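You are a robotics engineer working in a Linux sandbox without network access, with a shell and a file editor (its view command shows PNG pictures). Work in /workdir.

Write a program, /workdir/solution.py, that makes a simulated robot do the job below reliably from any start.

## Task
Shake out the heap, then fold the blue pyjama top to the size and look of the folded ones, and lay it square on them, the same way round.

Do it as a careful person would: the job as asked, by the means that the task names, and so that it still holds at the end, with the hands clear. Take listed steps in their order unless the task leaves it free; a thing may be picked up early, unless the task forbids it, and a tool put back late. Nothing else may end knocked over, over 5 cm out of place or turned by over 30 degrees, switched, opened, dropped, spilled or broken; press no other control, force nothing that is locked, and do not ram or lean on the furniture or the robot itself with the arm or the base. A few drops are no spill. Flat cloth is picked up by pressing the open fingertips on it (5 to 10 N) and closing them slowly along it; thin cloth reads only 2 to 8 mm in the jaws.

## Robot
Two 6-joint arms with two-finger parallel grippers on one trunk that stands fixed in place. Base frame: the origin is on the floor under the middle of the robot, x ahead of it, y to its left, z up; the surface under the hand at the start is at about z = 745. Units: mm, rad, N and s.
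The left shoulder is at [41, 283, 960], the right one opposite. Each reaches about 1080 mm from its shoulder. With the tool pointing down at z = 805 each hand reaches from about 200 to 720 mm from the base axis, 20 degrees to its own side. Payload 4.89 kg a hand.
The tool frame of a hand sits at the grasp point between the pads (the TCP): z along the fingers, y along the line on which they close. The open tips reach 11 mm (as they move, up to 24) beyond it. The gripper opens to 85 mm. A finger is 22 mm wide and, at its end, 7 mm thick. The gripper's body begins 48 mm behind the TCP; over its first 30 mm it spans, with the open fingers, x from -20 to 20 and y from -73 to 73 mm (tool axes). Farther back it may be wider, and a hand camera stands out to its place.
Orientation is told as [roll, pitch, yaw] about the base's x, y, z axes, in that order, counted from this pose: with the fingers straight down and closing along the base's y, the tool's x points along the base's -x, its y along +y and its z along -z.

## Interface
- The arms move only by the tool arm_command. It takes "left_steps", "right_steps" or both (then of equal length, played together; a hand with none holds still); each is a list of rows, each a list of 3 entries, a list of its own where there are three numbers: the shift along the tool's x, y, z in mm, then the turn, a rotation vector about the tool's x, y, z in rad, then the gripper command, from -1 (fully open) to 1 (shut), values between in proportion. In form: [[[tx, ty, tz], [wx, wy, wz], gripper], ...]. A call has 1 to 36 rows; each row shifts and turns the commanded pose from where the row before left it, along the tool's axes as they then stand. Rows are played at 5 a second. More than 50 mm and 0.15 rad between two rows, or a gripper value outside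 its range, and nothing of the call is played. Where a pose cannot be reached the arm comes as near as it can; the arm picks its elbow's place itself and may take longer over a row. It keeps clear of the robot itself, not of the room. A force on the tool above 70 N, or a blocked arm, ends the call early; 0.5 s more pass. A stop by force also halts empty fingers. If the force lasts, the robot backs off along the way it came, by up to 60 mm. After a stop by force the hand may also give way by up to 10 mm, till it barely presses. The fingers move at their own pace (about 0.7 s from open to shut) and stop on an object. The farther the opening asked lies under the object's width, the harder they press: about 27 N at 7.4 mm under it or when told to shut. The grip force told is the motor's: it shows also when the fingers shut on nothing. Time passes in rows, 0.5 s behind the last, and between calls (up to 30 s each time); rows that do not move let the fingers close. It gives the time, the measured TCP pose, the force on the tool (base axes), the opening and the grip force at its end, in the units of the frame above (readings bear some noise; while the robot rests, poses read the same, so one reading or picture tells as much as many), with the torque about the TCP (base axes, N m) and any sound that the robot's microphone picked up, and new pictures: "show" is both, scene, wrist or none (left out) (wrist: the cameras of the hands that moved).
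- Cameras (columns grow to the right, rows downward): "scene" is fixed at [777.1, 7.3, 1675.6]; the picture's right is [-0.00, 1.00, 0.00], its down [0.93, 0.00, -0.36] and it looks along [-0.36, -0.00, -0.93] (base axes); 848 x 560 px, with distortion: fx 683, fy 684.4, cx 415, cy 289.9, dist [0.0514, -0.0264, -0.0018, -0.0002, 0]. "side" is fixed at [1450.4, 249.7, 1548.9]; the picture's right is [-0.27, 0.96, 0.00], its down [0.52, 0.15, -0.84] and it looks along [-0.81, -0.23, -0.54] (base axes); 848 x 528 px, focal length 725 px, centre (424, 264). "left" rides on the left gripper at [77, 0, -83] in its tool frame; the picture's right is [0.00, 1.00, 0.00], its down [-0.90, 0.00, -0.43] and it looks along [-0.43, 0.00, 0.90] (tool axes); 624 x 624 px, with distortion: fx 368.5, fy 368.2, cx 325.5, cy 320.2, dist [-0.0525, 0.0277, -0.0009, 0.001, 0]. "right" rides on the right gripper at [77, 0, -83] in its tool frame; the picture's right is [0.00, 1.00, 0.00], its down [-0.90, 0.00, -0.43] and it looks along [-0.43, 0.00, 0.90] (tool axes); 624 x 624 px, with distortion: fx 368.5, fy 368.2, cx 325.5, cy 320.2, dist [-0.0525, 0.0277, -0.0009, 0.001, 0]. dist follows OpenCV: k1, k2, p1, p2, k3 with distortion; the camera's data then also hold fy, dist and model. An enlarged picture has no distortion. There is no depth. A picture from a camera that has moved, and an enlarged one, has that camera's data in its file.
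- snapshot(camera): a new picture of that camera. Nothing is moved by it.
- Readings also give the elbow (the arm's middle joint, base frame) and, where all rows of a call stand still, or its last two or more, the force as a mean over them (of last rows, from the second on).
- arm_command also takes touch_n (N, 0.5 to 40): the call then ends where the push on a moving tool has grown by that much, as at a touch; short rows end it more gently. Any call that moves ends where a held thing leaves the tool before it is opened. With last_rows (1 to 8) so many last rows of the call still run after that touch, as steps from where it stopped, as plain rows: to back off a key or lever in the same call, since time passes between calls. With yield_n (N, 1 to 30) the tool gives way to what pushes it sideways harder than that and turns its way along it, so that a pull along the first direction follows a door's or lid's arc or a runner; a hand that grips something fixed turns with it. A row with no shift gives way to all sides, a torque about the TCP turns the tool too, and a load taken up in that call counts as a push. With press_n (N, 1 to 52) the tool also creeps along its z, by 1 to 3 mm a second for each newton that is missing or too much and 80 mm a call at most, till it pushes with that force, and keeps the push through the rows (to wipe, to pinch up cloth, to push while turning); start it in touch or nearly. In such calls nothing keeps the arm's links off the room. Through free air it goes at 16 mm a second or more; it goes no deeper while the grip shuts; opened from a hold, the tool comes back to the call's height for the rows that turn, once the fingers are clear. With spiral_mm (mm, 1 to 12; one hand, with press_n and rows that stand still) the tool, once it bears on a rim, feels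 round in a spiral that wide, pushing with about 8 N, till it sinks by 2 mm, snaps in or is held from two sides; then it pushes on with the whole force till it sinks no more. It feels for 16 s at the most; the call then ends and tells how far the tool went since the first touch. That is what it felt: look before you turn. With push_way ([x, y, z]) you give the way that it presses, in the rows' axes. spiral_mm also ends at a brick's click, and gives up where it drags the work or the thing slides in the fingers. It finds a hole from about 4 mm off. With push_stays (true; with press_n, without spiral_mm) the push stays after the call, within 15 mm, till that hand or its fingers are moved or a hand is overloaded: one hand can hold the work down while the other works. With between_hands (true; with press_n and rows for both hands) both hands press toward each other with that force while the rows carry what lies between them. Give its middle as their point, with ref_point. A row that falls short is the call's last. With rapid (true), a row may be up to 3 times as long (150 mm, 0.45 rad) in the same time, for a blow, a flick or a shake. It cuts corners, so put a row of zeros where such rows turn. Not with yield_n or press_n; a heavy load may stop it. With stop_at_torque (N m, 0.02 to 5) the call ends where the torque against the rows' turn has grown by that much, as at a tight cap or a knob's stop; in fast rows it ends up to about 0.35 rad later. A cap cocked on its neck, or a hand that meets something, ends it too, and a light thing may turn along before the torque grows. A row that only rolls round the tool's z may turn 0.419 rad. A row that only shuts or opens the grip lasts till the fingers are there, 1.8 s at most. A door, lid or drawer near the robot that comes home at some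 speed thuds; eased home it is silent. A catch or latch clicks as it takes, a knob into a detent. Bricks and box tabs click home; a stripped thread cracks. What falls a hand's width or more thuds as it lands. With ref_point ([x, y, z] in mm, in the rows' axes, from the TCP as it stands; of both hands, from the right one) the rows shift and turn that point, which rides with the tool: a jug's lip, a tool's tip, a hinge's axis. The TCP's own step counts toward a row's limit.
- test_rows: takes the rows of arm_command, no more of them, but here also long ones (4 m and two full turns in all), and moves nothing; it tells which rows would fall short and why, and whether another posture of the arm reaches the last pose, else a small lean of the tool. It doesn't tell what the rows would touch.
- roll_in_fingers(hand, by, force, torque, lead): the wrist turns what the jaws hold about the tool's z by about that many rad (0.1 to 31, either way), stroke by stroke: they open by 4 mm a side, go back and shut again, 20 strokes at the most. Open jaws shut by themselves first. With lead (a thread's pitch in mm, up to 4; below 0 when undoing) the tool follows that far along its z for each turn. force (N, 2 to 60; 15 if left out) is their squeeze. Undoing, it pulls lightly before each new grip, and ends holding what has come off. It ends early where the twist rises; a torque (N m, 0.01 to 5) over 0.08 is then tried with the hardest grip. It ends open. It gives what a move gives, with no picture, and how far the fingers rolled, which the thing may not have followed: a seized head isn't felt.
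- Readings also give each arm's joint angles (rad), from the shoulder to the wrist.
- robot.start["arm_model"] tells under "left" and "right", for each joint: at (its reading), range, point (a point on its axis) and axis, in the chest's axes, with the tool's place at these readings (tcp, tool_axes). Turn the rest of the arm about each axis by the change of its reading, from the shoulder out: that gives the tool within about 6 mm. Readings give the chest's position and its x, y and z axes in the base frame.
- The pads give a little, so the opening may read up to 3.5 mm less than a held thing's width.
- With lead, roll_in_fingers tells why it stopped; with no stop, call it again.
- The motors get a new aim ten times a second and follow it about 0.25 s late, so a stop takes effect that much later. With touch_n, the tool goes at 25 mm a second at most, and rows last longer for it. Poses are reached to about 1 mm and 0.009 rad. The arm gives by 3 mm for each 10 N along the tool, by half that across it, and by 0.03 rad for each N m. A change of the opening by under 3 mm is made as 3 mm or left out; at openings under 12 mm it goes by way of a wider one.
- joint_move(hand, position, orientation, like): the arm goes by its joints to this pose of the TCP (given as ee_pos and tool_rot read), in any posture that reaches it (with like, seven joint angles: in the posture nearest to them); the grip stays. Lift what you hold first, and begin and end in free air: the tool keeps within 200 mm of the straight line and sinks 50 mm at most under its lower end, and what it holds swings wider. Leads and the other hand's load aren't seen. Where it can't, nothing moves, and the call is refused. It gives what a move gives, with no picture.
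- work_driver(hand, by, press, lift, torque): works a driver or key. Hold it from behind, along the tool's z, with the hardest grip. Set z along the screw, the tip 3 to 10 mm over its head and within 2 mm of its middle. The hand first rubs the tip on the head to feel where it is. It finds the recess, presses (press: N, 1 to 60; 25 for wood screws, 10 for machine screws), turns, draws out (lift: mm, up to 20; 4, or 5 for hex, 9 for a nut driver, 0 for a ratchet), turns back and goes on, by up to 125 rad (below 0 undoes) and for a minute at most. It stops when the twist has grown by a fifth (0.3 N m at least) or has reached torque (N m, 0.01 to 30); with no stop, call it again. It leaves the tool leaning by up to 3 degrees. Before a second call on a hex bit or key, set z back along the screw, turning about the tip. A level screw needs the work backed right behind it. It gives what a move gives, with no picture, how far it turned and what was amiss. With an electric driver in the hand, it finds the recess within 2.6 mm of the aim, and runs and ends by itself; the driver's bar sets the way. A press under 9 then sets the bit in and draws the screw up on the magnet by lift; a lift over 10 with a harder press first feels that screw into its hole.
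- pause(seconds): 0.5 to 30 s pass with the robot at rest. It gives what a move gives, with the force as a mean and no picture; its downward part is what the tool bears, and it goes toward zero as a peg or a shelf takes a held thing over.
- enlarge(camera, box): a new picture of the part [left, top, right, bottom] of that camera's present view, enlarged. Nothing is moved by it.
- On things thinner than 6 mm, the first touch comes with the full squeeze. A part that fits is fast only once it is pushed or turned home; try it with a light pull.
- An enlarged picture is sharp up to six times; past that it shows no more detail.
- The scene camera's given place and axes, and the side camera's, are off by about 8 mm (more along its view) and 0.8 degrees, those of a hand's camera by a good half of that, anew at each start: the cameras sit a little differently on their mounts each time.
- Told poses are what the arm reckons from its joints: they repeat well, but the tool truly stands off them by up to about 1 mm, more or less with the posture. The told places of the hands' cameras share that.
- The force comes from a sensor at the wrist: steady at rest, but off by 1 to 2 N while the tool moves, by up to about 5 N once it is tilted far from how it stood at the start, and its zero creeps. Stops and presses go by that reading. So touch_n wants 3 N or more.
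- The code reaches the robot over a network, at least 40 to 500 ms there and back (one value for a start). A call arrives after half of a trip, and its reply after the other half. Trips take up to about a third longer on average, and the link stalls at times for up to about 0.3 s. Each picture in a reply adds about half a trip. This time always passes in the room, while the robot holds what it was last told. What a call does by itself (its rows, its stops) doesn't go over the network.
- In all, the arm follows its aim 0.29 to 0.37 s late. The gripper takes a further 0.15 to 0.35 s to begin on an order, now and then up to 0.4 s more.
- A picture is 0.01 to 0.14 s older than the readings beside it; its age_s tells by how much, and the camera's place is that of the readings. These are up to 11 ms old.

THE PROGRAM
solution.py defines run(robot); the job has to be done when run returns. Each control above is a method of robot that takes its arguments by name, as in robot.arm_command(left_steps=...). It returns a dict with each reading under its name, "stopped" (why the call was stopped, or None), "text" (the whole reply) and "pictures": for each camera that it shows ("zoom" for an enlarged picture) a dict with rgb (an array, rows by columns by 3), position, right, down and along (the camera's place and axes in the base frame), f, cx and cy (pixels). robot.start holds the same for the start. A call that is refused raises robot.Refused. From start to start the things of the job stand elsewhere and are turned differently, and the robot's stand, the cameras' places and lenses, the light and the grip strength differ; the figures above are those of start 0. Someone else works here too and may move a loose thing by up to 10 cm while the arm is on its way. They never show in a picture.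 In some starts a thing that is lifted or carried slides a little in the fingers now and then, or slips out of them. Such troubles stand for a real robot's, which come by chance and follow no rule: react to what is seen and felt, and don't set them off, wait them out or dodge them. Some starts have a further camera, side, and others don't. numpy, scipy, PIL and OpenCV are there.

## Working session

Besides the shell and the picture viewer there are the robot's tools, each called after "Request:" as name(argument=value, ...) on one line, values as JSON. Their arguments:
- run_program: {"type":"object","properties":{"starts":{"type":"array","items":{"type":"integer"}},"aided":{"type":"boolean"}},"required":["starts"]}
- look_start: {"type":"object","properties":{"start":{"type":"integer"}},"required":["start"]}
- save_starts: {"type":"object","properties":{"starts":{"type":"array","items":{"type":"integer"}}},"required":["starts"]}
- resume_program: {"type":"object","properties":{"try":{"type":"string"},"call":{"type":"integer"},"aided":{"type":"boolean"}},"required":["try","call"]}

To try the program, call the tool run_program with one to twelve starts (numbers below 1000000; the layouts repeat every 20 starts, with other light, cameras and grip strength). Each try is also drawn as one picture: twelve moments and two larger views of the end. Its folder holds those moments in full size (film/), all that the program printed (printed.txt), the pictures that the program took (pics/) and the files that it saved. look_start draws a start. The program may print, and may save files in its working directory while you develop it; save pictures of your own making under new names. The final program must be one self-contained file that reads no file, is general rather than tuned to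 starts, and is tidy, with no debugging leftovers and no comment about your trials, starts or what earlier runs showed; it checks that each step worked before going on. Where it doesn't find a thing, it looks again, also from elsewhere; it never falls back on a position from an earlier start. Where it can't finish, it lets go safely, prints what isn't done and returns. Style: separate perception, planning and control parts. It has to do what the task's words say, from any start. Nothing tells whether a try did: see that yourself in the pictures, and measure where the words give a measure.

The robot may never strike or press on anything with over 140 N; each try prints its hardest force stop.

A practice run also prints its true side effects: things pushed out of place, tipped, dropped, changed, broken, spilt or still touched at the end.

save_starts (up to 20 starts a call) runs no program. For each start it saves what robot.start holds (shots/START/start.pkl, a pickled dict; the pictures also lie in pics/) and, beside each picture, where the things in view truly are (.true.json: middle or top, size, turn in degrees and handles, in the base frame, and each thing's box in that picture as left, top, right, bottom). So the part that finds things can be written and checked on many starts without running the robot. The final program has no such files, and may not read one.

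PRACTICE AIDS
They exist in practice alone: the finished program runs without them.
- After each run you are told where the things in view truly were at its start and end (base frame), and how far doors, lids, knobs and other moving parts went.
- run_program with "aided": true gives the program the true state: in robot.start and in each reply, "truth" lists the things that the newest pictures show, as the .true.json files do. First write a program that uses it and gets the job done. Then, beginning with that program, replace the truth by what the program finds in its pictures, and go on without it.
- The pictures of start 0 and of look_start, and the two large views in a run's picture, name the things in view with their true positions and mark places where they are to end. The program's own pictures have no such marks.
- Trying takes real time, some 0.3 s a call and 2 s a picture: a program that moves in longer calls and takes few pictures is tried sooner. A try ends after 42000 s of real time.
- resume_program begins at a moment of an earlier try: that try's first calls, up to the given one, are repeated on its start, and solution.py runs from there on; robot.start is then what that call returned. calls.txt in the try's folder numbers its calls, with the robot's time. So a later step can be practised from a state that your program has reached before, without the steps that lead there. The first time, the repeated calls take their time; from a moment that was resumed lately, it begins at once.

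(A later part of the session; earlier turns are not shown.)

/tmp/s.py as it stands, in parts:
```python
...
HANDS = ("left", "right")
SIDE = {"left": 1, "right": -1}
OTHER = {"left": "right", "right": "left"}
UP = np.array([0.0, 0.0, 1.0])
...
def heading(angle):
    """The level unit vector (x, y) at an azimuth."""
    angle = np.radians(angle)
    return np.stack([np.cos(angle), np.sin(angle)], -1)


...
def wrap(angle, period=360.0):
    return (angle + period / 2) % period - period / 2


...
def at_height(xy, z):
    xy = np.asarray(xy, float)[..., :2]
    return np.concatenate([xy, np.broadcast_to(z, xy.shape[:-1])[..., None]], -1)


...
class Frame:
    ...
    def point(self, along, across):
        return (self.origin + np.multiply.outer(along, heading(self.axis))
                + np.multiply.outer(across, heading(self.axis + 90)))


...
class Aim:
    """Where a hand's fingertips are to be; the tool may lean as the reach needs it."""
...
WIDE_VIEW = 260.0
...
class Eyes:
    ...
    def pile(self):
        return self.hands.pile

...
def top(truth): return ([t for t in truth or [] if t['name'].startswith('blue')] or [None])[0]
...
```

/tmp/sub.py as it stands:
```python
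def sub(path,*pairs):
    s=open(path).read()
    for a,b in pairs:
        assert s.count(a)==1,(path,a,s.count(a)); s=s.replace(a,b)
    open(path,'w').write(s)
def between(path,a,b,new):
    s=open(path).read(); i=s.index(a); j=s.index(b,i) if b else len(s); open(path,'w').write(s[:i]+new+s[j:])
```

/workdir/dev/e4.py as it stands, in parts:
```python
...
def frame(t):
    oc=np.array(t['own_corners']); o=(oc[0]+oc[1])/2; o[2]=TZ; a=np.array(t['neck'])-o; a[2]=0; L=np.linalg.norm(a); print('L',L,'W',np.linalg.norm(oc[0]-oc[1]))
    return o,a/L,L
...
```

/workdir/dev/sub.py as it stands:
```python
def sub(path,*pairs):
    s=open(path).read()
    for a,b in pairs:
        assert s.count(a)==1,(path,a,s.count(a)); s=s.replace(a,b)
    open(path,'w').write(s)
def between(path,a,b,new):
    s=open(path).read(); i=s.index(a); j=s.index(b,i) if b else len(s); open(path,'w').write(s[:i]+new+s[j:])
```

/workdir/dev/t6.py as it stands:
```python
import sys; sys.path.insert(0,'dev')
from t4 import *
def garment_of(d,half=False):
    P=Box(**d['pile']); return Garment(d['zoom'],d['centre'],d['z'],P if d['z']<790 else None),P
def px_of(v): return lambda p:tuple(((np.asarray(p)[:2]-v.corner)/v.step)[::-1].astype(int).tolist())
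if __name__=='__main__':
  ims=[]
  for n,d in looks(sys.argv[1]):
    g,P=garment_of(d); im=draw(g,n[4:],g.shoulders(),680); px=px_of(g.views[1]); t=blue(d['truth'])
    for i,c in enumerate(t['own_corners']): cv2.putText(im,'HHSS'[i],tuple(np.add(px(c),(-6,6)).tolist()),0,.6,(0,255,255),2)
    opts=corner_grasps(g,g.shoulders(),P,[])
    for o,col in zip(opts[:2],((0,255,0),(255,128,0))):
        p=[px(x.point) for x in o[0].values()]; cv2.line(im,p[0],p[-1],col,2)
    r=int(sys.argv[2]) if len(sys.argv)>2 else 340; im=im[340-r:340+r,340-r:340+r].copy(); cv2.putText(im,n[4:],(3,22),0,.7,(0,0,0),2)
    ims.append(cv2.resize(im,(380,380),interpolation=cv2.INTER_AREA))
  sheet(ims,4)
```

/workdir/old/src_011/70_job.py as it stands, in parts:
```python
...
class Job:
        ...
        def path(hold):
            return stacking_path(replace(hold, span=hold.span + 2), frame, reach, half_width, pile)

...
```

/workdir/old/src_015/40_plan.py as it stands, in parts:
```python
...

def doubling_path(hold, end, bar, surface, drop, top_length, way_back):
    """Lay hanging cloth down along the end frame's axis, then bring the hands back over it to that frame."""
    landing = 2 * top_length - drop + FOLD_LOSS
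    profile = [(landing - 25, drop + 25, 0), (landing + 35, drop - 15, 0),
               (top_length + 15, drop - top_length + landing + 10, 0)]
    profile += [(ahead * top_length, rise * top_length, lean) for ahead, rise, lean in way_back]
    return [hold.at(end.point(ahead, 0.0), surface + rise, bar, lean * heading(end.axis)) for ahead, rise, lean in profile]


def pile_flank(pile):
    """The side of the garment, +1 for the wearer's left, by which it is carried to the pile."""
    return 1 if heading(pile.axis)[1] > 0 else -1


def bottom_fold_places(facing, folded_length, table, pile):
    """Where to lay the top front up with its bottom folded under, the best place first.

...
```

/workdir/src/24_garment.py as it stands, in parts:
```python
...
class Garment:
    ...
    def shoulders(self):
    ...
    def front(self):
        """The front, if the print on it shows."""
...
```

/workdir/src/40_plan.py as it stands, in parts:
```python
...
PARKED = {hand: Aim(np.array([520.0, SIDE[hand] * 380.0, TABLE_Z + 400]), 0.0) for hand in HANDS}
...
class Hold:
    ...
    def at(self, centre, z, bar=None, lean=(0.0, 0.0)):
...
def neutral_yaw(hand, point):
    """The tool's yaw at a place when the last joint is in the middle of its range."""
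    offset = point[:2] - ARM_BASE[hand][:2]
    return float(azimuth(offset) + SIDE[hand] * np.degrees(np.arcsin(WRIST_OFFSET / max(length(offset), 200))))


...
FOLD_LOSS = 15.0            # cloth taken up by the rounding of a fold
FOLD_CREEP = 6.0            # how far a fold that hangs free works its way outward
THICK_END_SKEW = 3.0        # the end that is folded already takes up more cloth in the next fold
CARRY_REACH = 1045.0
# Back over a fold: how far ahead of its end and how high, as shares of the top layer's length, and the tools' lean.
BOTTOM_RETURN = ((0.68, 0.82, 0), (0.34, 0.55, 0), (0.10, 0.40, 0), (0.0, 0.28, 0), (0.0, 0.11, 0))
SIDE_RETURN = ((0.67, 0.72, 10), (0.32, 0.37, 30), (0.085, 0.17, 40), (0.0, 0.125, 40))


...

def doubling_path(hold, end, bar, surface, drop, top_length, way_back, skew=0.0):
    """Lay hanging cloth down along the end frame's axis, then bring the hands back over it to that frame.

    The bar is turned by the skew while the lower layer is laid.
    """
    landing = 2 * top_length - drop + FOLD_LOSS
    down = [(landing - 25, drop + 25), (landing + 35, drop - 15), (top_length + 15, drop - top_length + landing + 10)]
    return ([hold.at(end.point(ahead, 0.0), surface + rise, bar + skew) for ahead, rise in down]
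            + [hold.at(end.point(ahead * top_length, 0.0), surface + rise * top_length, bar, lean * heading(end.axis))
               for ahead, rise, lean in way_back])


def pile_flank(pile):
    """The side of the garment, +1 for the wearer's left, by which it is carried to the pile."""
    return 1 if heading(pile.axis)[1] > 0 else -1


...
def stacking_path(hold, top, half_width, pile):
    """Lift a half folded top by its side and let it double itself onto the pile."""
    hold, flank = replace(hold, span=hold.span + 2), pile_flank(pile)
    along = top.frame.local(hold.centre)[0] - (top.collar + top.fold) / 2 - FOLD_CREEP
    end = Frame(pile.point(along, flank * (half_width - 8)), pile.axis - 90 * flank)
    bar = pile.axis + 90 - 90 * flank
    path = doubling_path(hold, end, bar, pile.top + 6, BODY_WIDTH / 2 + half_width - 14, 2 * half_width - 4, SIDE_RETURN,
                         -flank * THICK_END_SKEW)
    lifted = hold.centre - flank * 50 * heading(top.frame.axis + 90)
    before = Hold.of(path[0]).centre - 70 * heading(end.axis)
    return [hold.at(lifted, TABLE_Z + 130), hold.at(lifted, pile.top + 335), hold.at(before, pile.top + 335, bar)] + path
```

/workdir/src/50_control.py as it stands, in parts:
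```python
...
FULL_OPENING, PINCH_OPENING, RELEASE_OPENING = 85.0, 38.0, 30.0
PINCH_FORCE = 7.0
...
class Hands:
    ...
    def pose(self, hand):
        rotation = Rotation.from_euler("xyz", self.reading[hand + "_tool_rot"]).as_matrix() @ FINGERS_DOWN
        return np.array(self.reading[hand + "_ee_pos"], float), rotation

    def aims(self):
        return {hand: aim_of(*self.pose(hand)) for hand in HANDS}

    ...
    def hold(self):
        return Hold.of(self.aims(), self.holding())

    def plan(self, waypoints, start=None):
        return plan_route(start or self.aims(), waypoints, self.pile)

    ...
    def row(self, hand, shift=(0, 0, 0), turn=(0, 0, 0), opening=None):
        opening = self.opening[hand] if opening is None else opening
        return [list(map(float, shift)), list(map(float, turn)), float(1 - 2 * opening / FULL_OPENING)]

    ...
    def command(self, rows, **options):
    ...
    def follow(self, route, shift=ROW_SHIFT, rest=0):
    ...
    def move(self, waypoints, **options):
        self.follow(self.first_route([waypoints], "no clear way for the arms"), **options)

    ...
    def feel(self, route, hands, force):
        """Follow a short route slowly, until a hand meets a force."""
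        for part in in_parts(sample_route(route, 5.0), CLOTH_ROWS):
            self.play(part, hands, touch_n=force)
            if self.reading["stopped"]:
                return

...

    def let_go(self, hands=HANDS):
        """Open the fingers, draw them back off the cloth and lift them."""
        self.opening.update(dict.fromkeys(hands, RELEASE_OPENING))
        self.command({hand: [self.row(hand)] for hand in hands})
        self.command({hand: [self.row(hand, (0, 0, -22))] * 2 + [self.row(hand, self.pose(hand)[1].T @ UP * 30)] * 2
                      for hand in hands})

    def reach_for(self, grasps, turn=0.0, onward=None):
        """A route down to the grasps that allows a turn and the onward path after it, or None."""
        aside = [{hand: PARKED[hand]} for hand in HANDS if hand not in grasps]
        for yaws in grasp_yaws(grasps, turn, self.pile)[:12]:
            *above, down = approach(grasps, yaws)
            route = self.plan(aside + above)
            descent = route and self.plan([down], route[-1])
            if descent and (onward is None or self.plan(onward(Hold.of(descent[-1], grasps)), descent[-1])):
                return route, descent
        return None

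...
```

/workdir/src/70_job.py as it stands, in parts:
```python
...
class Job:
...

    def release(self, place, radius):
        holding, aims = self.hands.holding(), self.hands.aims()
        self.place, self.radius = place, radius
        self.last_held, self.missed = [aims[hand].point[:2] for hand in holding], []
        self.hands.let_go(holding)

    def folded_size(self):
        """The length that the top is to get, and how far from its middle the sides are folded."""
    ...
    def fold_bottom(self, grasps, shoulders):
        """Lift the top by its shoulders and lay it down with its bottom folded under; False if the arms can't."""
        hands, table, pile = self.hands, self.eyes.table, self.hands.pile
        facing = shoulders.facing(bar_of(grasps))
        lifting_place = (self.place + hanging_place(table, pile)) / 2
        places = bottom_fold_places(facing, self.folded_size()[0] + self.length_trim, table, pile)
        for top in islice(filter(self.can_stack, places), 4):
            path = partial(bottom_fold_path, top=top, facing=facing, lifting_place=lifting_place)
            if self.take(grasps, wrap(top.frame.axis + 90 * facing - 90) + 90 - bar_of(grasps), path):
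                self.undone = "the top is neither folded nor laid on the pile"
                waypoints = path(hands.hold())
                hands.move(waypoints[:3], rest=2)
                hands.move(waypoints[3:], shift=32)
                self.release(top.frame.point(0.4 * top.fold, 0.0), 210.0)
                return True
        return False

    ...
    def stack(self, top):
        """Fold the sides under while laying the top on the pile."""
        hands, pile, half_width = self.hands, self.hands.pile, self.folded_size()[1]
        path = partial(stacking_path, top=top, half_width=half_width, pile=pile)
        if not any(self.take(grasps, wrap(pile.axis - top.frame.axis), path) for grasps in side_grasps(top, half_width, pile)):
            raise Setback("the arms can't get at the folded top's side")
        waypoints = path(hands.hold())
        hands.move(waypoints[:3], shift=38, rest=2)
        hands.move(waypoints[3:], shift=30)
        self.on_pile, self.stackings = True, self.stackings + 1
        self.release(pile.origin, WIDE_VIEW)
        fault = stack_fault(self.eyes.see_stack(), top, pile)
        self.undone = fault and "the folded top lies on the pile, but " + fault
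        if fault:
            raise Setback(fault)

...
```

View /tmp/m.png

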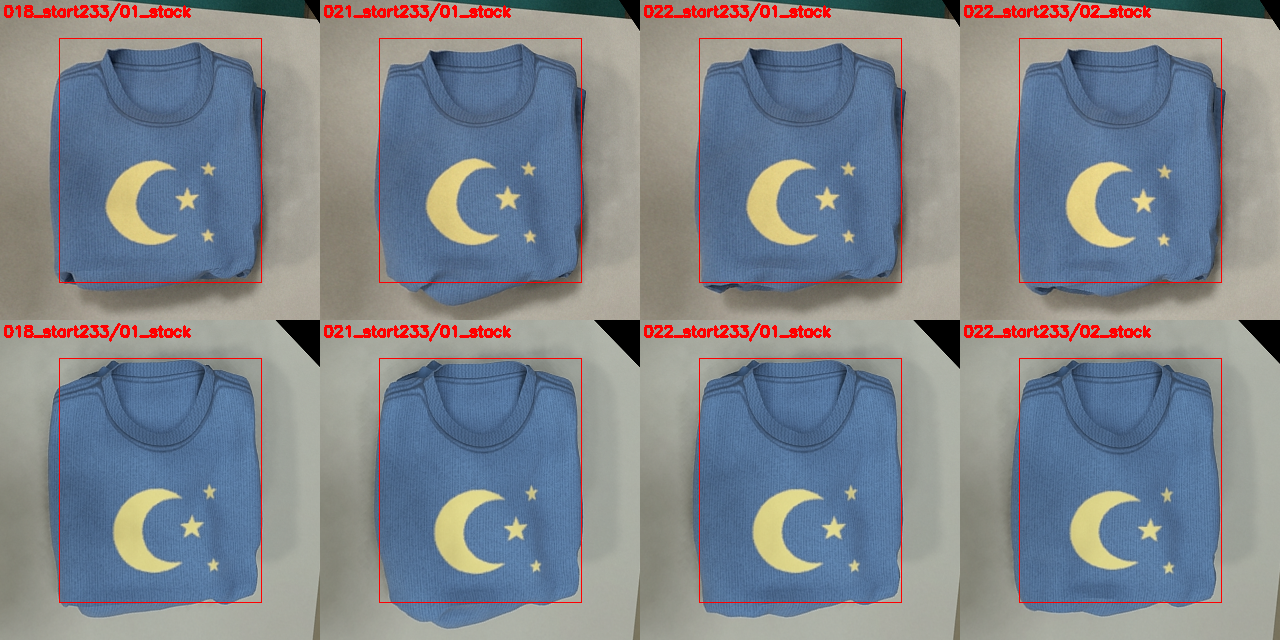

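```bash
cd /workdir; cat > /tmp/e.py <<'EOF'
import sys; sys.path.insert(0,'dev')
from sub import *
between('src/40_plan.py','def doubling_path(','def pile_flank','''def doubling_path(hold, end, bar, surface, drop, top_length, way_back):
    """Lay hanging cloth down along the end frame's axis, then bring the hands back over it to that frame."""
    landing = 2 * top_length - drop + FOLD_LOSS
    profile = [(landing - 25, drop + 25, 0), (landing + 35, drop - 15, 0),
               (top_length + 15, drop - top_length + landing + 10, 0)]
    profile += [(ahead * top_length, rise * top_length, lean) for ahead, rise, lean in way_back]
    return [hold.at(end.point(ahead, 0.0), surface + rise, bar, lean * heading(end.axis)) for ahead, rise, lean in profile]


def brushing_path(aims, way):
    """A level sweep of the fingertips from where they are, and then up."""
    return [{hand: Aim(aim.point + at_height(ahead * heading(way), rise), aim.yaw) for hand, aim in aims.items()}
            for ahead, rise in ((5, -2), (52, -2), (58, 25), (50, 90))]


''')
sub('src/40_plan.py',
('''2 * half_width - 4, SIDE_RETURN,
                         -flank * THICK_END_SKEW)''','''2 * half_width - 4, SIDE_RETURN)'''),
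('''THICK_END_SKEW = 3.0        # the end that is folded already takes up more cloth in the next fold
''',''),
('''SIDE_RETURN = ((0.67, 0.72, 10), (0.32, 0.37, 30), (0.085, 0.17, 40), (0.0, 0.125, 40))
''','''# The side is first laid well beyond its fold, so that the thick lower end lies flat before it is doubled.
SIDE_RETURN = ((1.38, 0.91, 0), (1.56, 0.65, 0), (1.29, 0.94, 0),
               (0.67, 0.72, 10), (0.32, 0.37, 30), (0.085, 0.17, 40), (0.0, 0.125, 40))
'''))
open('src/40_plan.py','a').write('''

def patting_path(hand, pile):
    """Down onto the corner of the top on the pile where its two folds cross, and up again."""
    spot = pile.point(pile.length / 2 - 22, -pile_flank(pile) * (pile.width / 2 - 40))
    neutral = neutral_yaw(hand, spot)
    yaw = neutral + wrap(pile.axis - neutral, 180)
    return [{hand: Aim(at_height(spot, pile.top + rise), yaw, level_tips=True)} for rise in (110, 65, 10, 100)]
''')
between('src/50_control.py','    def let_go(','    def reach_for','''    def open(self, hands):
        self.opening.update(dict.fromkeys(hands, RELEASE_OPENING))
        self.command({hand: [self.row(hand)] for hand in hands})

    def let_go(self, hands=HANDS):
        """Open the fingers, draw them back off the cloth and lift them."""
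        self.open(hands)
        self.command({hand: [self.row(hand, (0, 0, -22))] * 2 + [self.row(hand, self.pose(hand)[1].T @ UP * 30)] * 2
                      for hand in hands})

    def brush_off(self, way):
        """Let go with a sweep that turns a rolled edge back flat."""
        route = self.plan(brushing_path(self.aims(), way))
        if route is None:
            return self.let_go()
        for aim in (station[hand] for station in route[1:] for hand in HANDS):
            dip = RELEASE_OPENING / 3 * np.sin(np.radians(max(aim.lean @ heading(way), 0)))     # of the trailing finger
            aim.point = aim.point + dip * UP
        self.open(HANDS)
        self.follow(route, shift=20)

    def pat(self):
        """Lightly press down the thickest corner of what lies on the pile."""
        for hand in sorted(HANDS, key=lambda hand: SIDE[hand] * pile_flank(self.pile)):
            *above, down, away = patting_path(hand, self.pile)
            route = self.plan([{OTHER[hand]: PARKED[OTHER[hand]]}] + above)
            descent = route and self.plan([down], route[-1])
            if descent:
                self.follow(route, rest=1)
                self.feel(descent, [hand], PINCH_FORCE)
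                return self.move([away], shift=25)

''')
sub('src/70_job.py',
('''    def release(self, place, radius):
''','''    def release(self, place, radius, brushing=None):
'''),
('''        self.hands.let_go(holding)

    def folded_size''','''        if brushing is None:
            self.hands.let_go(holding)
        else:
            self.hands.brush_off(brushing)

    def folded_size'''),
('''                self.release(top.frame.point(0.4 * top.fold, 0.0), 210.0)
''','''                # Shoulders that were pinched from behind roll over to the front.
                self.release(top.frame.point(0.4 * top.fold, 0.0), 210.0, None if shoulders.face_up else top.frame.axis + 180)
'''),
('''        self.release(pile.origin, WIDE_VIEW)
''','''        self.release(pile.origin, WIDE_VIEW)
        hands.pat()
'''))
EOF
python3 /tmp/e.py; cat dev/t12.py; python3 dev/t8.py 016 4 450 232 242 && echo ok
```

```text
"shoulder score parts on all looks, against the truth"
import sys; sys.path.insert(0,'dev')
from t6 import *
def parts(view,mask):
    shifts=np.arange(-14.,15.)[:,None]; out=[]
    for misfit,frame in shoulder_lines(contour_of(view,mask))[:40]:
        sideways,downward=heading(frame.axis+90),heading(frame.axis)
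        seams=[view.line_strength(frame.point(ARMHOLE[:,0]-SHOULDER_EDGE,side*(ARMHOLE[:,1]+shifts)),sideways) for side in(1,-1)]
        seams=[ndimage.maximum_filter1d(s,5,axis=0).mean(1).max() for s in seams]
        collar=view.line_strength(frame.point(np.arange(20.,42.)[:,None]-SHOULDER_EDGE,np.arange(-24,25,6.)),downward)
        collar=ndimage.maximum_filter1d(collar,5,axis=0).mean(1).max()
        chest=view.sample(mask,frame.point(np.arange(20,141,20.)[:,None],np.arange(-110,111,20.))).mean()
        out.append((misfit+5*(2-sum(seams))+4*(1-collar)+40*(1-chest),misfit,*seams,collar,chest,frame))
    return sorted(out,key=lambda x:x[0])
if __name__=='__main__':
  for pat in sys.argv[1:]:
    for n,d in looks(pat):
        t=blue(d['truth']); g,P=garment_of(d); neck=np.array(t['neck'][:2]); line=f"{n[4:]:22} open {g.openness:.2f} "
        if g.openness<.3: continue
        for v,m in zip(g.views,g.masks):
            p=parts(v,m) if m.any() else []
            if p: line+=' | %.1f (%.1f s %.2f %.2f c %.2f ch %.2f) neck %s'%(*p[0][:6],np.round(p[0][6].local(neck)).astype(int))
            else: line+=' | -'
        print(line,flush=True)
ok
```

View /tmp/m.png

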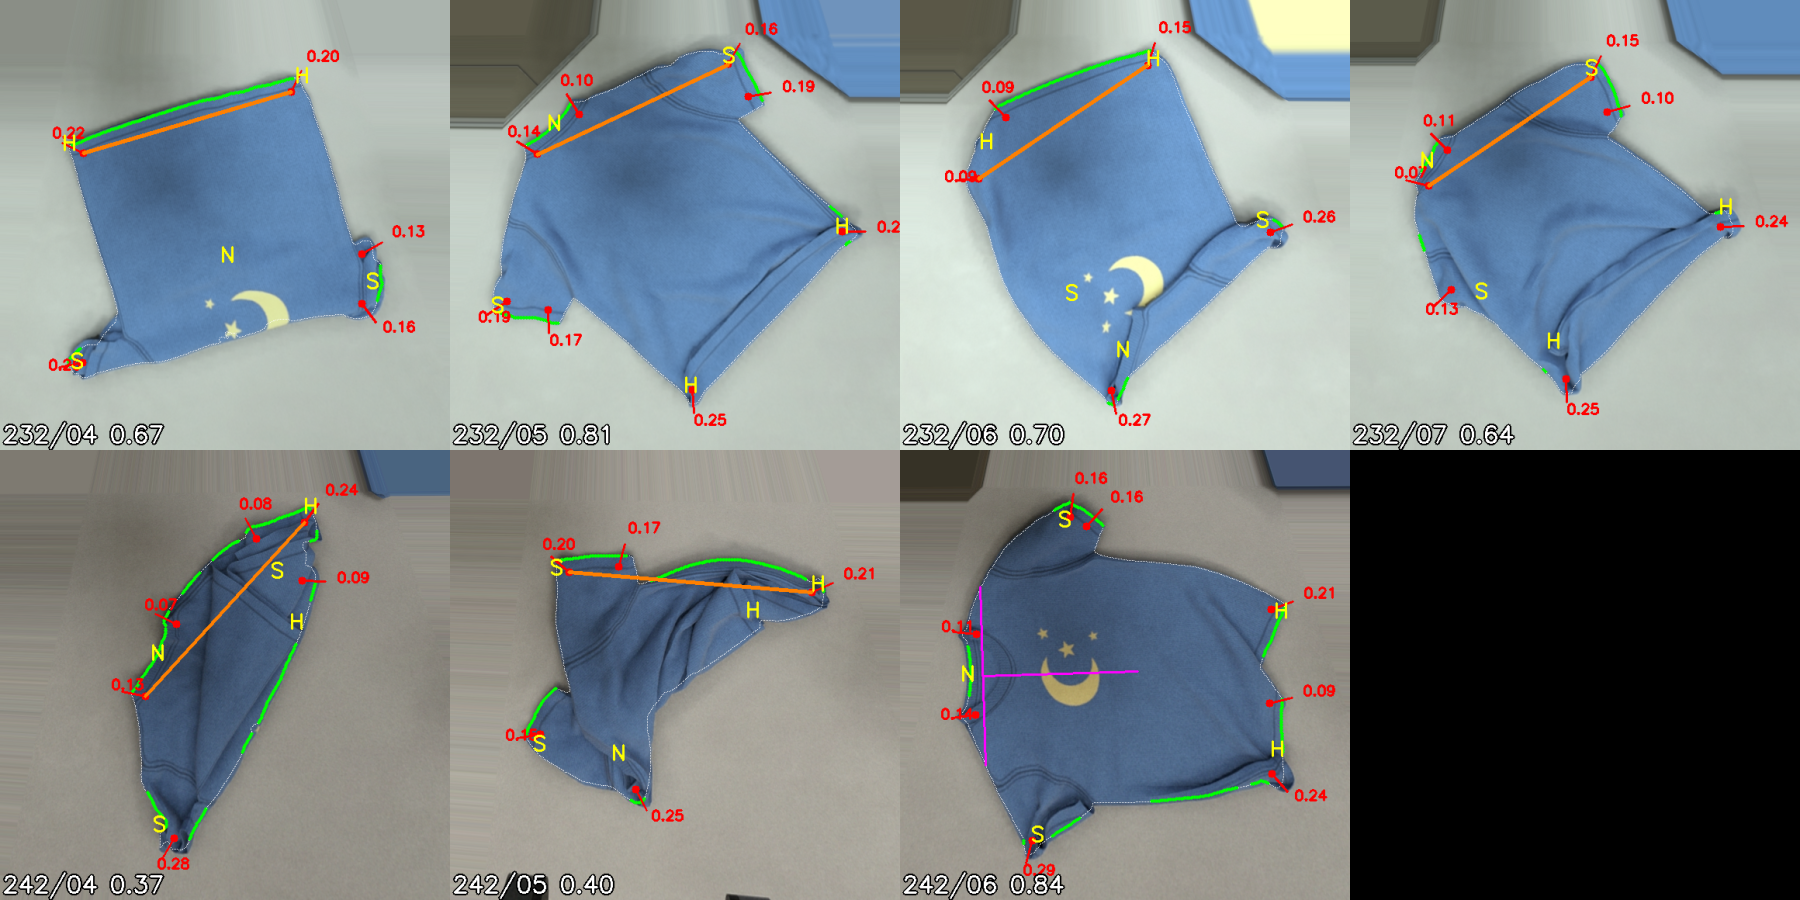

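```bash
cd /workdir; python3 dev/t12.py '016_*/*look.pkl' '015_*/*look.pkl' | grep -v -- '| - | -' | awk '{if($3>0.69)print}' | cut -c1-170
```

```text
start221/05_look       open 0.81  | 4.9 (4.7 s 1.00 0.96 c 1.00 ch 1.00) neck [-30  -1] | 5.5 (4.5 s 0.96 0.92 c 0.88 ch 1.00) neck [-33   1]
start222/05_look       open 0.81  | 5.2 (5.2 s 1.00 1.00 c 0.99 ch 1.00) neck [-29   7] | 5.4 (5.4 s 1.00 1.00 c 0.99 ch 1.00) neck [-33  -1]
start224/05_look       open 0.80  | 4.3 (4.3 s 1.00 1.00 c 1.00 ch 1.00) neck [-30  -1] | 4.1 (4.1 s 1.00 1.00 c 1.00 ch 1.00) neck [-32  -1]
start226/05_look       open 0.89  | 4.2 (4.1 s 1.00 0.99 c 1.00 ch 1.00) neck [-23   4] | 4.0 (4.0 s 1.00 1.00 c 1.00 ch 1.00) neck [-24  -1]
start230/05_look       open 0.85  | 5.8 (5.8 s 1.00 1.00 c 1.00 ch 1.00) neck [-30   0] | 5.7 (5.7 s 1.00 1.00 c 1.00 ch 1.00) neck [-32  -1]
start232/05_look       open 0.81  | 10.9 (6.0 s 0.85 0.31 c 0.82 ch 1.00) neck [-35   3] | 11.3 (7.2 s 0.86 0.56 c 0.70 ch 1.00) neck [-35  -6]
start232/06_look       open 0.70  | 14.3 (8.5 s 0.79 0.06 c 1.00 ch 1.00) neck [340 -47] | 15.7 (8.4 s 0.49 0.05 c 1.00 ch 1.00) neck [342 -55]
start233/05_look       open 0.86  | 4.5 (4.5 s 1.00 1.00 c 1.00 ch 1.00) neck [-33   1] | 4.0 (4.0 s 1.00 1.00 c 0.99 ch 1.00) neck [-31   2]
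start234/05_look       open 0.86  | 2.8 (2.8 s 1.00 0.99 c 1.00 ch 1.00) neck [-27   3] | 2.8 (2.8 s 1.00 1.00 c 1.00 ch 1.00) neck [-28   2]
start236/05_look       open 0.81  | 4.6 (4.2 s 0.93 1.00 c 0.98 ch 1.00) neck [-24   5] | 3.1 (3.0 s 0.99 1.00 c 1.00 ch 1.00) neck [-29  -2]
start241/05_look       open 0.84  | 3.2 (3.2 s 1.00 1.00 c 1.00 ch 1.00) neck [-29  -2] | 3.0 (3.0 s 1.00 1.00 c 1.00 ch 1.00) neck [-26  -2]
start242/06_look       open 0.84  | 5.7 (5.2 s 1.00 0.90 c 1.00 ch 1.00) neck [-22   1] | 4.2 (3.4 s 0.96 0.88 c 1.00 ch 1.00) neck [-20   4]
start244/05_look       open 0.83  | 7.2 (6.9 s 1.00 0.95 c 0.99 ch 1.00) neck [-34  -7] | 7.3 (7.0 s 1.00 0.99 c 0.93 ch 1.00) neck [-33 -13]
start200/05_look       open 0.82  | 3.0 (2.8 s 0.98 1.00 c 0.98 ch 1.00) neck [-20   1] | 3.7 (3.1 s 0.88 1.00 c 1.00 ch 1.00) neck [-20   2]
start202/05_look       open 0.85  | 3.8 (3.5 s 1.00 0.95 c 0.97 ch 1.00) neck [-30   0] | 3.5 (3.4 s 1.00 1.00 c 0.98 ch 1.00) neck [-29   0]
start203/07_look       open 0.77  | 8.5 (7.8 s 0.85 1.00 c 1.00 ch 1.00) neck [-12   7] | 8.9 (8.9 s 1.00 1.00 c 1.00 ch 1.00) neck [-15   9]
start203/08_look       open 0.79  | 3.8 (2.8 s 0.89 1.00 c 0.88 ch 1.00) neck [-24  -3] | 3.0 (3.0 s 1.00 1.00 c 1.00 ch 1.00) neck [-27   3]
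start203/11_look       open 0.80  | 2.8 (2.3 s 0.91 0.99 c 0.99 ch 1.00) neck [-20   3] | 2.8 (2.2 s 0.88 1.00 c 1.00 ch 1.00) neck [-19  -1]
start205/05_look       open 0.70  | 6.4 (4.7 s 0.86 0.82 c 0.97 ch 1.00) neck [-32   8] | 6.4 (4.3 s 0.72 0.86 c 0.99 ch 1.00) neck [-30  11]
start205/06_look       open 0.86  | 5.9 (2.5 s 1.00 0.32 c 1.00 ch 1.00) neck [-29  -3] | 4.5 (2.2 s 1.00 0.55 c 1.00 ch 1.00) neck [-21  -6]
start205/07_look       open 0.85  | 2.1 (2.1 s 1.00 1.00 c 1.00 ch 1.00) neck [-28   0] | 2.2 (2.1 s 1.00 1.00 c 1.00 ch 1.00) neck [-27  -1]
start207/05_look       open 0.79  | 2.4 (2.3 s 1.00 1.00 c 0.98 ch 1.00) neck [-20  -4] | 2.8 (2.7 s 1.00 1.00 c 0.97 ch 1.00) neck [-20  -4]
start209/14_look       open 0.79  | 6.1 (5.0 s 0.96 1.00 c 0.78 ch 1.00) neck [-36   7] | 6.3 (5.6 s 0.98 0.97 c 0.89 ch 1.00) neck [-29   5]
start210/05_look       open 0.89  | 3.6 (3.6 s 1.00 1.00 c 1.00 ch 1.00) neck [-24   1] | 3.8 (3.8 s 1.00 1.00 c 1.00 ch 1.00) neck [-28  -1]
start211/05_look       open 0.72  | 3.6 (3.5 s 1.00 0.96 c 1.00 ch 1.00) neck [-31   5] | 3.1 (3.0 s 1.00 0.98 c 1.00 ch 1.00) neck [-32   5]
start211/07_look       open 0.72  | 8.3 (6.2 s 1.00 0.85 c 0.68 ch 1.00) neck [-36   7] | 8.2 (6.4 s 1.00 0.86 c 0.75 ch 1.00) neck [-37  10]
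start215/05_look       open 0.81  | 4.6 (1.6 s 0.49 0.99 c 0.89 ch 1.00) neck [-20  -4] | 5.2 (2.7 s 0.51 1.00 c 1.00 ch 1.00) neck [-17  -3]
start215/10_look       open 0.74  | 3.8 (3.4 s 0.94 1.00 c 0.99 ch 1.00) neck [-27  -7] | 3.2 (2.9 s 0.93 1.00 c 1.00 ch 1.00) neck [-24  -4]
start217/05_look       open 0.83  | 4.3 (4.0 s 1.00 0.96 c 0.96 ch 1.00) neck [-28  -1] | 4.7 (4.7 s 1.00 1.00 c 1.00 ch 1.00) neck [-31   0]
start218/07_look       open 0.79  | 5.2 (5.0 s 1.00 1.00 c 0.95 ch 1.00) neck [-31   3] | 5.4 (5.2 s 1.00 1.00 c 0.93 ch 1.00) neck [-33   0]
start219/07_look       open 0.90  | 4.8 (4.8 s 1.00 1.00 c 1.00 ch 1.00) neck [-17  -1] | 3.9 (3.9 s 1.00 1.00 c 1.00 ch 1.00) neck [-16  -1]
start219/12_look       open 0.78  | 4.0 (4.0 s 0.98 1.00 c 1.00 ch 1.00) neck [-30  -5] | 4.5 (4.1 s 0.92 1.00 c 1.00 ch 1.00) neck [-31  -4]
```

```bash
cd /workdir; ls; wc -l src/*.py; cat dev/mk.sh; cat dev/dry.py; ls runs | tail -20
```

```text
__pycache__
dev
old
pics
runs
shots
solution.py
src
start0
   78 src/10_base.py
  112 src/20_see.py
  164 src/22_find.py
  242 src/24_garment.py
  196 src/30_motion.py
  317 src/40_plan.py
  189 src/50_control.py
   94 src/60_eyes.py
  220 src/70_job.py
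 1612 total
#!/bin/bash
cd /workdir; cat src/*.py dev/aid.py "$1" > solution.py
def _cf(s,f):
    s.eyes.check_pile(); g=s.eyes.find_garment(s.place,s.radius,TABLE_Z+16); top=measure_half_fold(g,f); return replace(top,fold=top.collar+(205,237)[startno()//40%2])
Job.check_fold=_cf
def stack_fault(*a): return None
MOST_ROUNDS=5
015_start218
015_start219
016_start221
016_start222
016_start224
016_start226
016_start230
016_start232
016_start233
016_start234
016_start236
016_start241
016_start242
016_start244
017_start233
018_start233
019_start233
020_start233
021_start233
022_start233
```

```bash
cd /workdir; cat src/10_base.py src/20_see.py
```

```text
"""Shake out a pyjama top, fold it and lay it on the pile of folded ones.

Lengths are in mm and angles in degrees, in the robot's base frame.
"""
from dataclasses import dataclass, field, replace
from functools import cached_property, partial
from itertools import islice, permutations, product

import cv2
import numpy as np
from scipy import ndimage
from scipy.spatial.transform import Rotation

HANDS = ("left", "right")
SIDE = {"left": 1, "right": -1}
OTHER = {"left": "right", "right": "left"}
UP = np.array([0.0, 0.0, 1.0])
TABLE_Z = 745.0


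class Setback(Exception):
    """A step did not work out; the garment has to be looked at anew."""


def heading(angle):
    """The level unit vector (x, y) at an azimuth."""
    angle = np.radians(angle)
    return np.stack([np.cos(angle), np.sin(angle)], -1)


def azimuth(vector):
    vector = np.asarray(vector)
    return np.degrees(np.arctan2(vector[..., 1], vector[..., 0]))


def wrap(angle, period=360.0):
    return (angle + period / 2) % period - period / 2


def length(vector):
    return np.linalg.norm(vector, axis=-1)


def at_height(xy, z):
    xy = np.asarray(xy, float)[..., :2]
    return np.concatenate([xy, np.broadcast_to(z, xy.shape[:-1])[..., None]], -1)


@dataclass
class Frame:
    """A point on the table and an azimuth; on a garment that runs from the collar downward."""
    origin: np.ndarray
    axis: float

    def local(self, xy):
        offset = np.asarray(xy)[..., :2] - self.origin
        return np.stack([offset @ heading(self.axis), offset @ heading(self.axis + 90)], -1)

    def point(self, along, across):
        return (self.origin + np.multiply.outer(along, heading(self.axis))
                + np.multiply.outer(across, heading(self.axis + 90)))


@dataclass
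class Box(Frame):
    """A rectangle round its origin."""
    length: float
    width: float
    top: float = TABLE_Z

    def corners(self, margin=0.0):
        return np.array([self.point(a * (self.length / 2 + margin), b * (self.width / 2 + margin))
                         for a, b in ((-1, -1), (-1, 1), (1, 1), (1, -1))])

    def distance(self, xy):
        """Distance from the outline, below zero inside."""
        excess = np.abs(self.local(xy)) - [self.length / 2, self.width / 2]
        return length(np.maximum(excess, 0)) + np.minimum(excess.max(-1), 0)


# ---------------------------------------------------------------------------
# Perception: pictures redrawn as seen from above
# ---------------------------------------------------------------------------

CLOTH_Z = TABLE_Z + 6
FINGER_SLOPE = 0.08         # below this line of sight a hand camera may see its own fingers


def project(picture, points):
    """Columns and rows of points in a picture, and their slope below its axis."""
    offset = np.asarray(points, float) - picture["position"]
    depth = np.maximum(offset @ picture["along"], 1e-3)
    x, y = (np.clip(offset @ picture[axis] / depth, -1.5, 1.5) for axis in ("right", "down"))
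    k1, k2, p1, p2, k3 = np.zeros(5) if picture.get("dist") is None else picture["dist"]
    r2 = x * x + y * y
    gain = 1 + r2 * (k1 + r2 * (k2 + r2 * k3))
    return (picture["cx"] + picture["f"] * (x * gain + 2 * p1 * x * y + p2 * (r2 + 2 * x * x)),
            picture["cy"] + picture.get("fy", picture["f"]) * (y * gain + p1 * (r2 + 2 * y * y) + 2 * p2 * x * y), y)


def shifted(picture, offset):
    """The picture with its camera's place moved along the picture's right and down."""
    return {**picture, "position": picture["position"] + offset @ np.array([picture["right"], picture["down"]])}


def blur(layer, sigma):
    return cv2.GaussianBlur(layer.astype(np.float32), (0, 0), sigma)


def disc(radius):
    return cv2.getStructuringElement(cv2.MORPH_ELLIPSE, (2 * int(radius) + 1,) * 2)


def grown(mask, radius):
    return cv2.dilate(mask.astype(np.uint8), disc(radius)) > 0


def opened(mask, radius):
    return cv2.morphologyEx(mask.astype(np.uint8), cv2.MORPH_OPEN, disc(radius)) > 0


def pieces(mask, least):
    """The connected parts of a mask with at least so many cells, the largest first."""
    count, labels, stats, _ = cv2.connectedComponentsWithStats(mask.astype(np.uint8))
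    areas = stats[:, cv2.CC_STAT_AREA]
    return [labels == i for i in sorted(range(1, count), key=lambda i: -areas[i]) if areas[i] >= least]


class TopView:
    """A hand camera's picture on a level square grid; rows run along x and columns along y."""

    def __init__(self, picture, centre, radius, z, step=1.0):
        self.picture, self.z, self.step = picture, z, step
        self.corner = np.asarray(centre[:2], float) - radius
        self.grid = self.corner + step * np.indices((int(2 * radius / step),) * 2).transpose(1, 2, 0)
        rgb = np.asarray(picture["rgb"], np.float32)
        columns, rows, slope = project(picture, at_height(self.grid, z))
        self.pixels = columns.astype(np.float32), rows.astype(np.float32)
        self.seen = ((columns > 1) & (rows > 1) & (columns < rgb.shape[1] - 2) & (rows < rgb.shape[0] - 2)
                     & (slope < FINGER_SLOPE))
        self.shade = self.redraw(np.log(rgb.sum(-1) + 20))
        red, green, blue = self.redraw(blur(rgb, 0.8)).transpose(2, 0, 1)
        total = red + green + blue + 20
        self.tint = (blue - (red + green) / 2) / total
        pale = self.seen & (np.abs(self.tint) < 0.08)
        if pale.any():
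            self.tint -= np.median(self.tint[pale & (total >= np.median(total[pale]))])
        self.blue = self.seen & (self.tint > 0.075) & (blue - green > 0.3 * (blue - red)) & (total > 70)
        self.yellow = self.seen & (self.tint < -0.075)
        self.light = self.seen & ~self.blue & (self.shade > np.median(self.shade[self.blue]) if self.blue.any() else False)

    def redraw(self, layer):
        return cv2.remap(layer, *self.pixels, cv2.INTER_LINEAR, borderMode=cv2.BORDER_REPLICATE)

    @cached_property
    def curvature(self):
        smooth = blur(self.shade, 1.2)
        return [blur(cv2.Sobel(smooth, -1, *order) / 4, 1.0) for order in ((0, 2), (1, 1), (2, 0))]

    def line_strength(self, points, normals):
        """From 0 to 1: how plainly a thin dark line, square to the normals, runs through the points."""
        xx, xy, yy = (self.sample(layer, points) for layer in self.curvature)
        x, y = normals[..., 0], normals[..., 1]
        across = xx * x * x + 2 * xy * x * y + yy * y * y
        return np.clip((across - np.abs(xx + yy - across) - 0.002) / 0.012, 0, 1)

    def sample(self, layer, points):
        cells = (np.asarray(points)[..., :2] - self.corner) / self.step
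        return ndimage.map_coordinates(np.asarray(layer, np.float32), np.moveaxis(cells, -1, 0), order=1)

    def middle(self, mask):
        return self.grid[mask].mean(0)

    def area(self, mask):
        return float(mask.sum()) * self.step ** 2

    def cloth(self):
        """Blue cloth together with the print on it."""
        blue = opened(self.blue, 2 / self.step)
        bays = cv2.morphologyEx(blue.astype(np.uint8), cv2.MORPH_CLOSE, disc(24 / self.step)) > 0
        joined = cv2.morphologyEx((blue | (bays & self.yellow)).astype(np.uint8), cv2.MORPH_CLOSE, disc(2 / self.step))
        return ndimage.binary_fill_holes(joined)

    def hidden_by(self, box, margin):
        """The cells that a block standing on the table covers in this picture."""
        camera = self.picture["position"]
        corners = np.concatenate([at_height(box.corners(margin), z) for z in (TABLE_Z, box.top)])
        shadow = camera + (corners - camera) * ((camera[2] - self.z) / (camera[2] - corners[:, 2:]))
        cells = np.round((shadow[:, :2] - self.corner) / self.step).astype(np.int32)[:, ::-1]
        return cv2.fillConvexPoly(np.zeros(self.seen.shape, np.uint8), cv2.convexHull(cells.copy()), 1) > 0
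```

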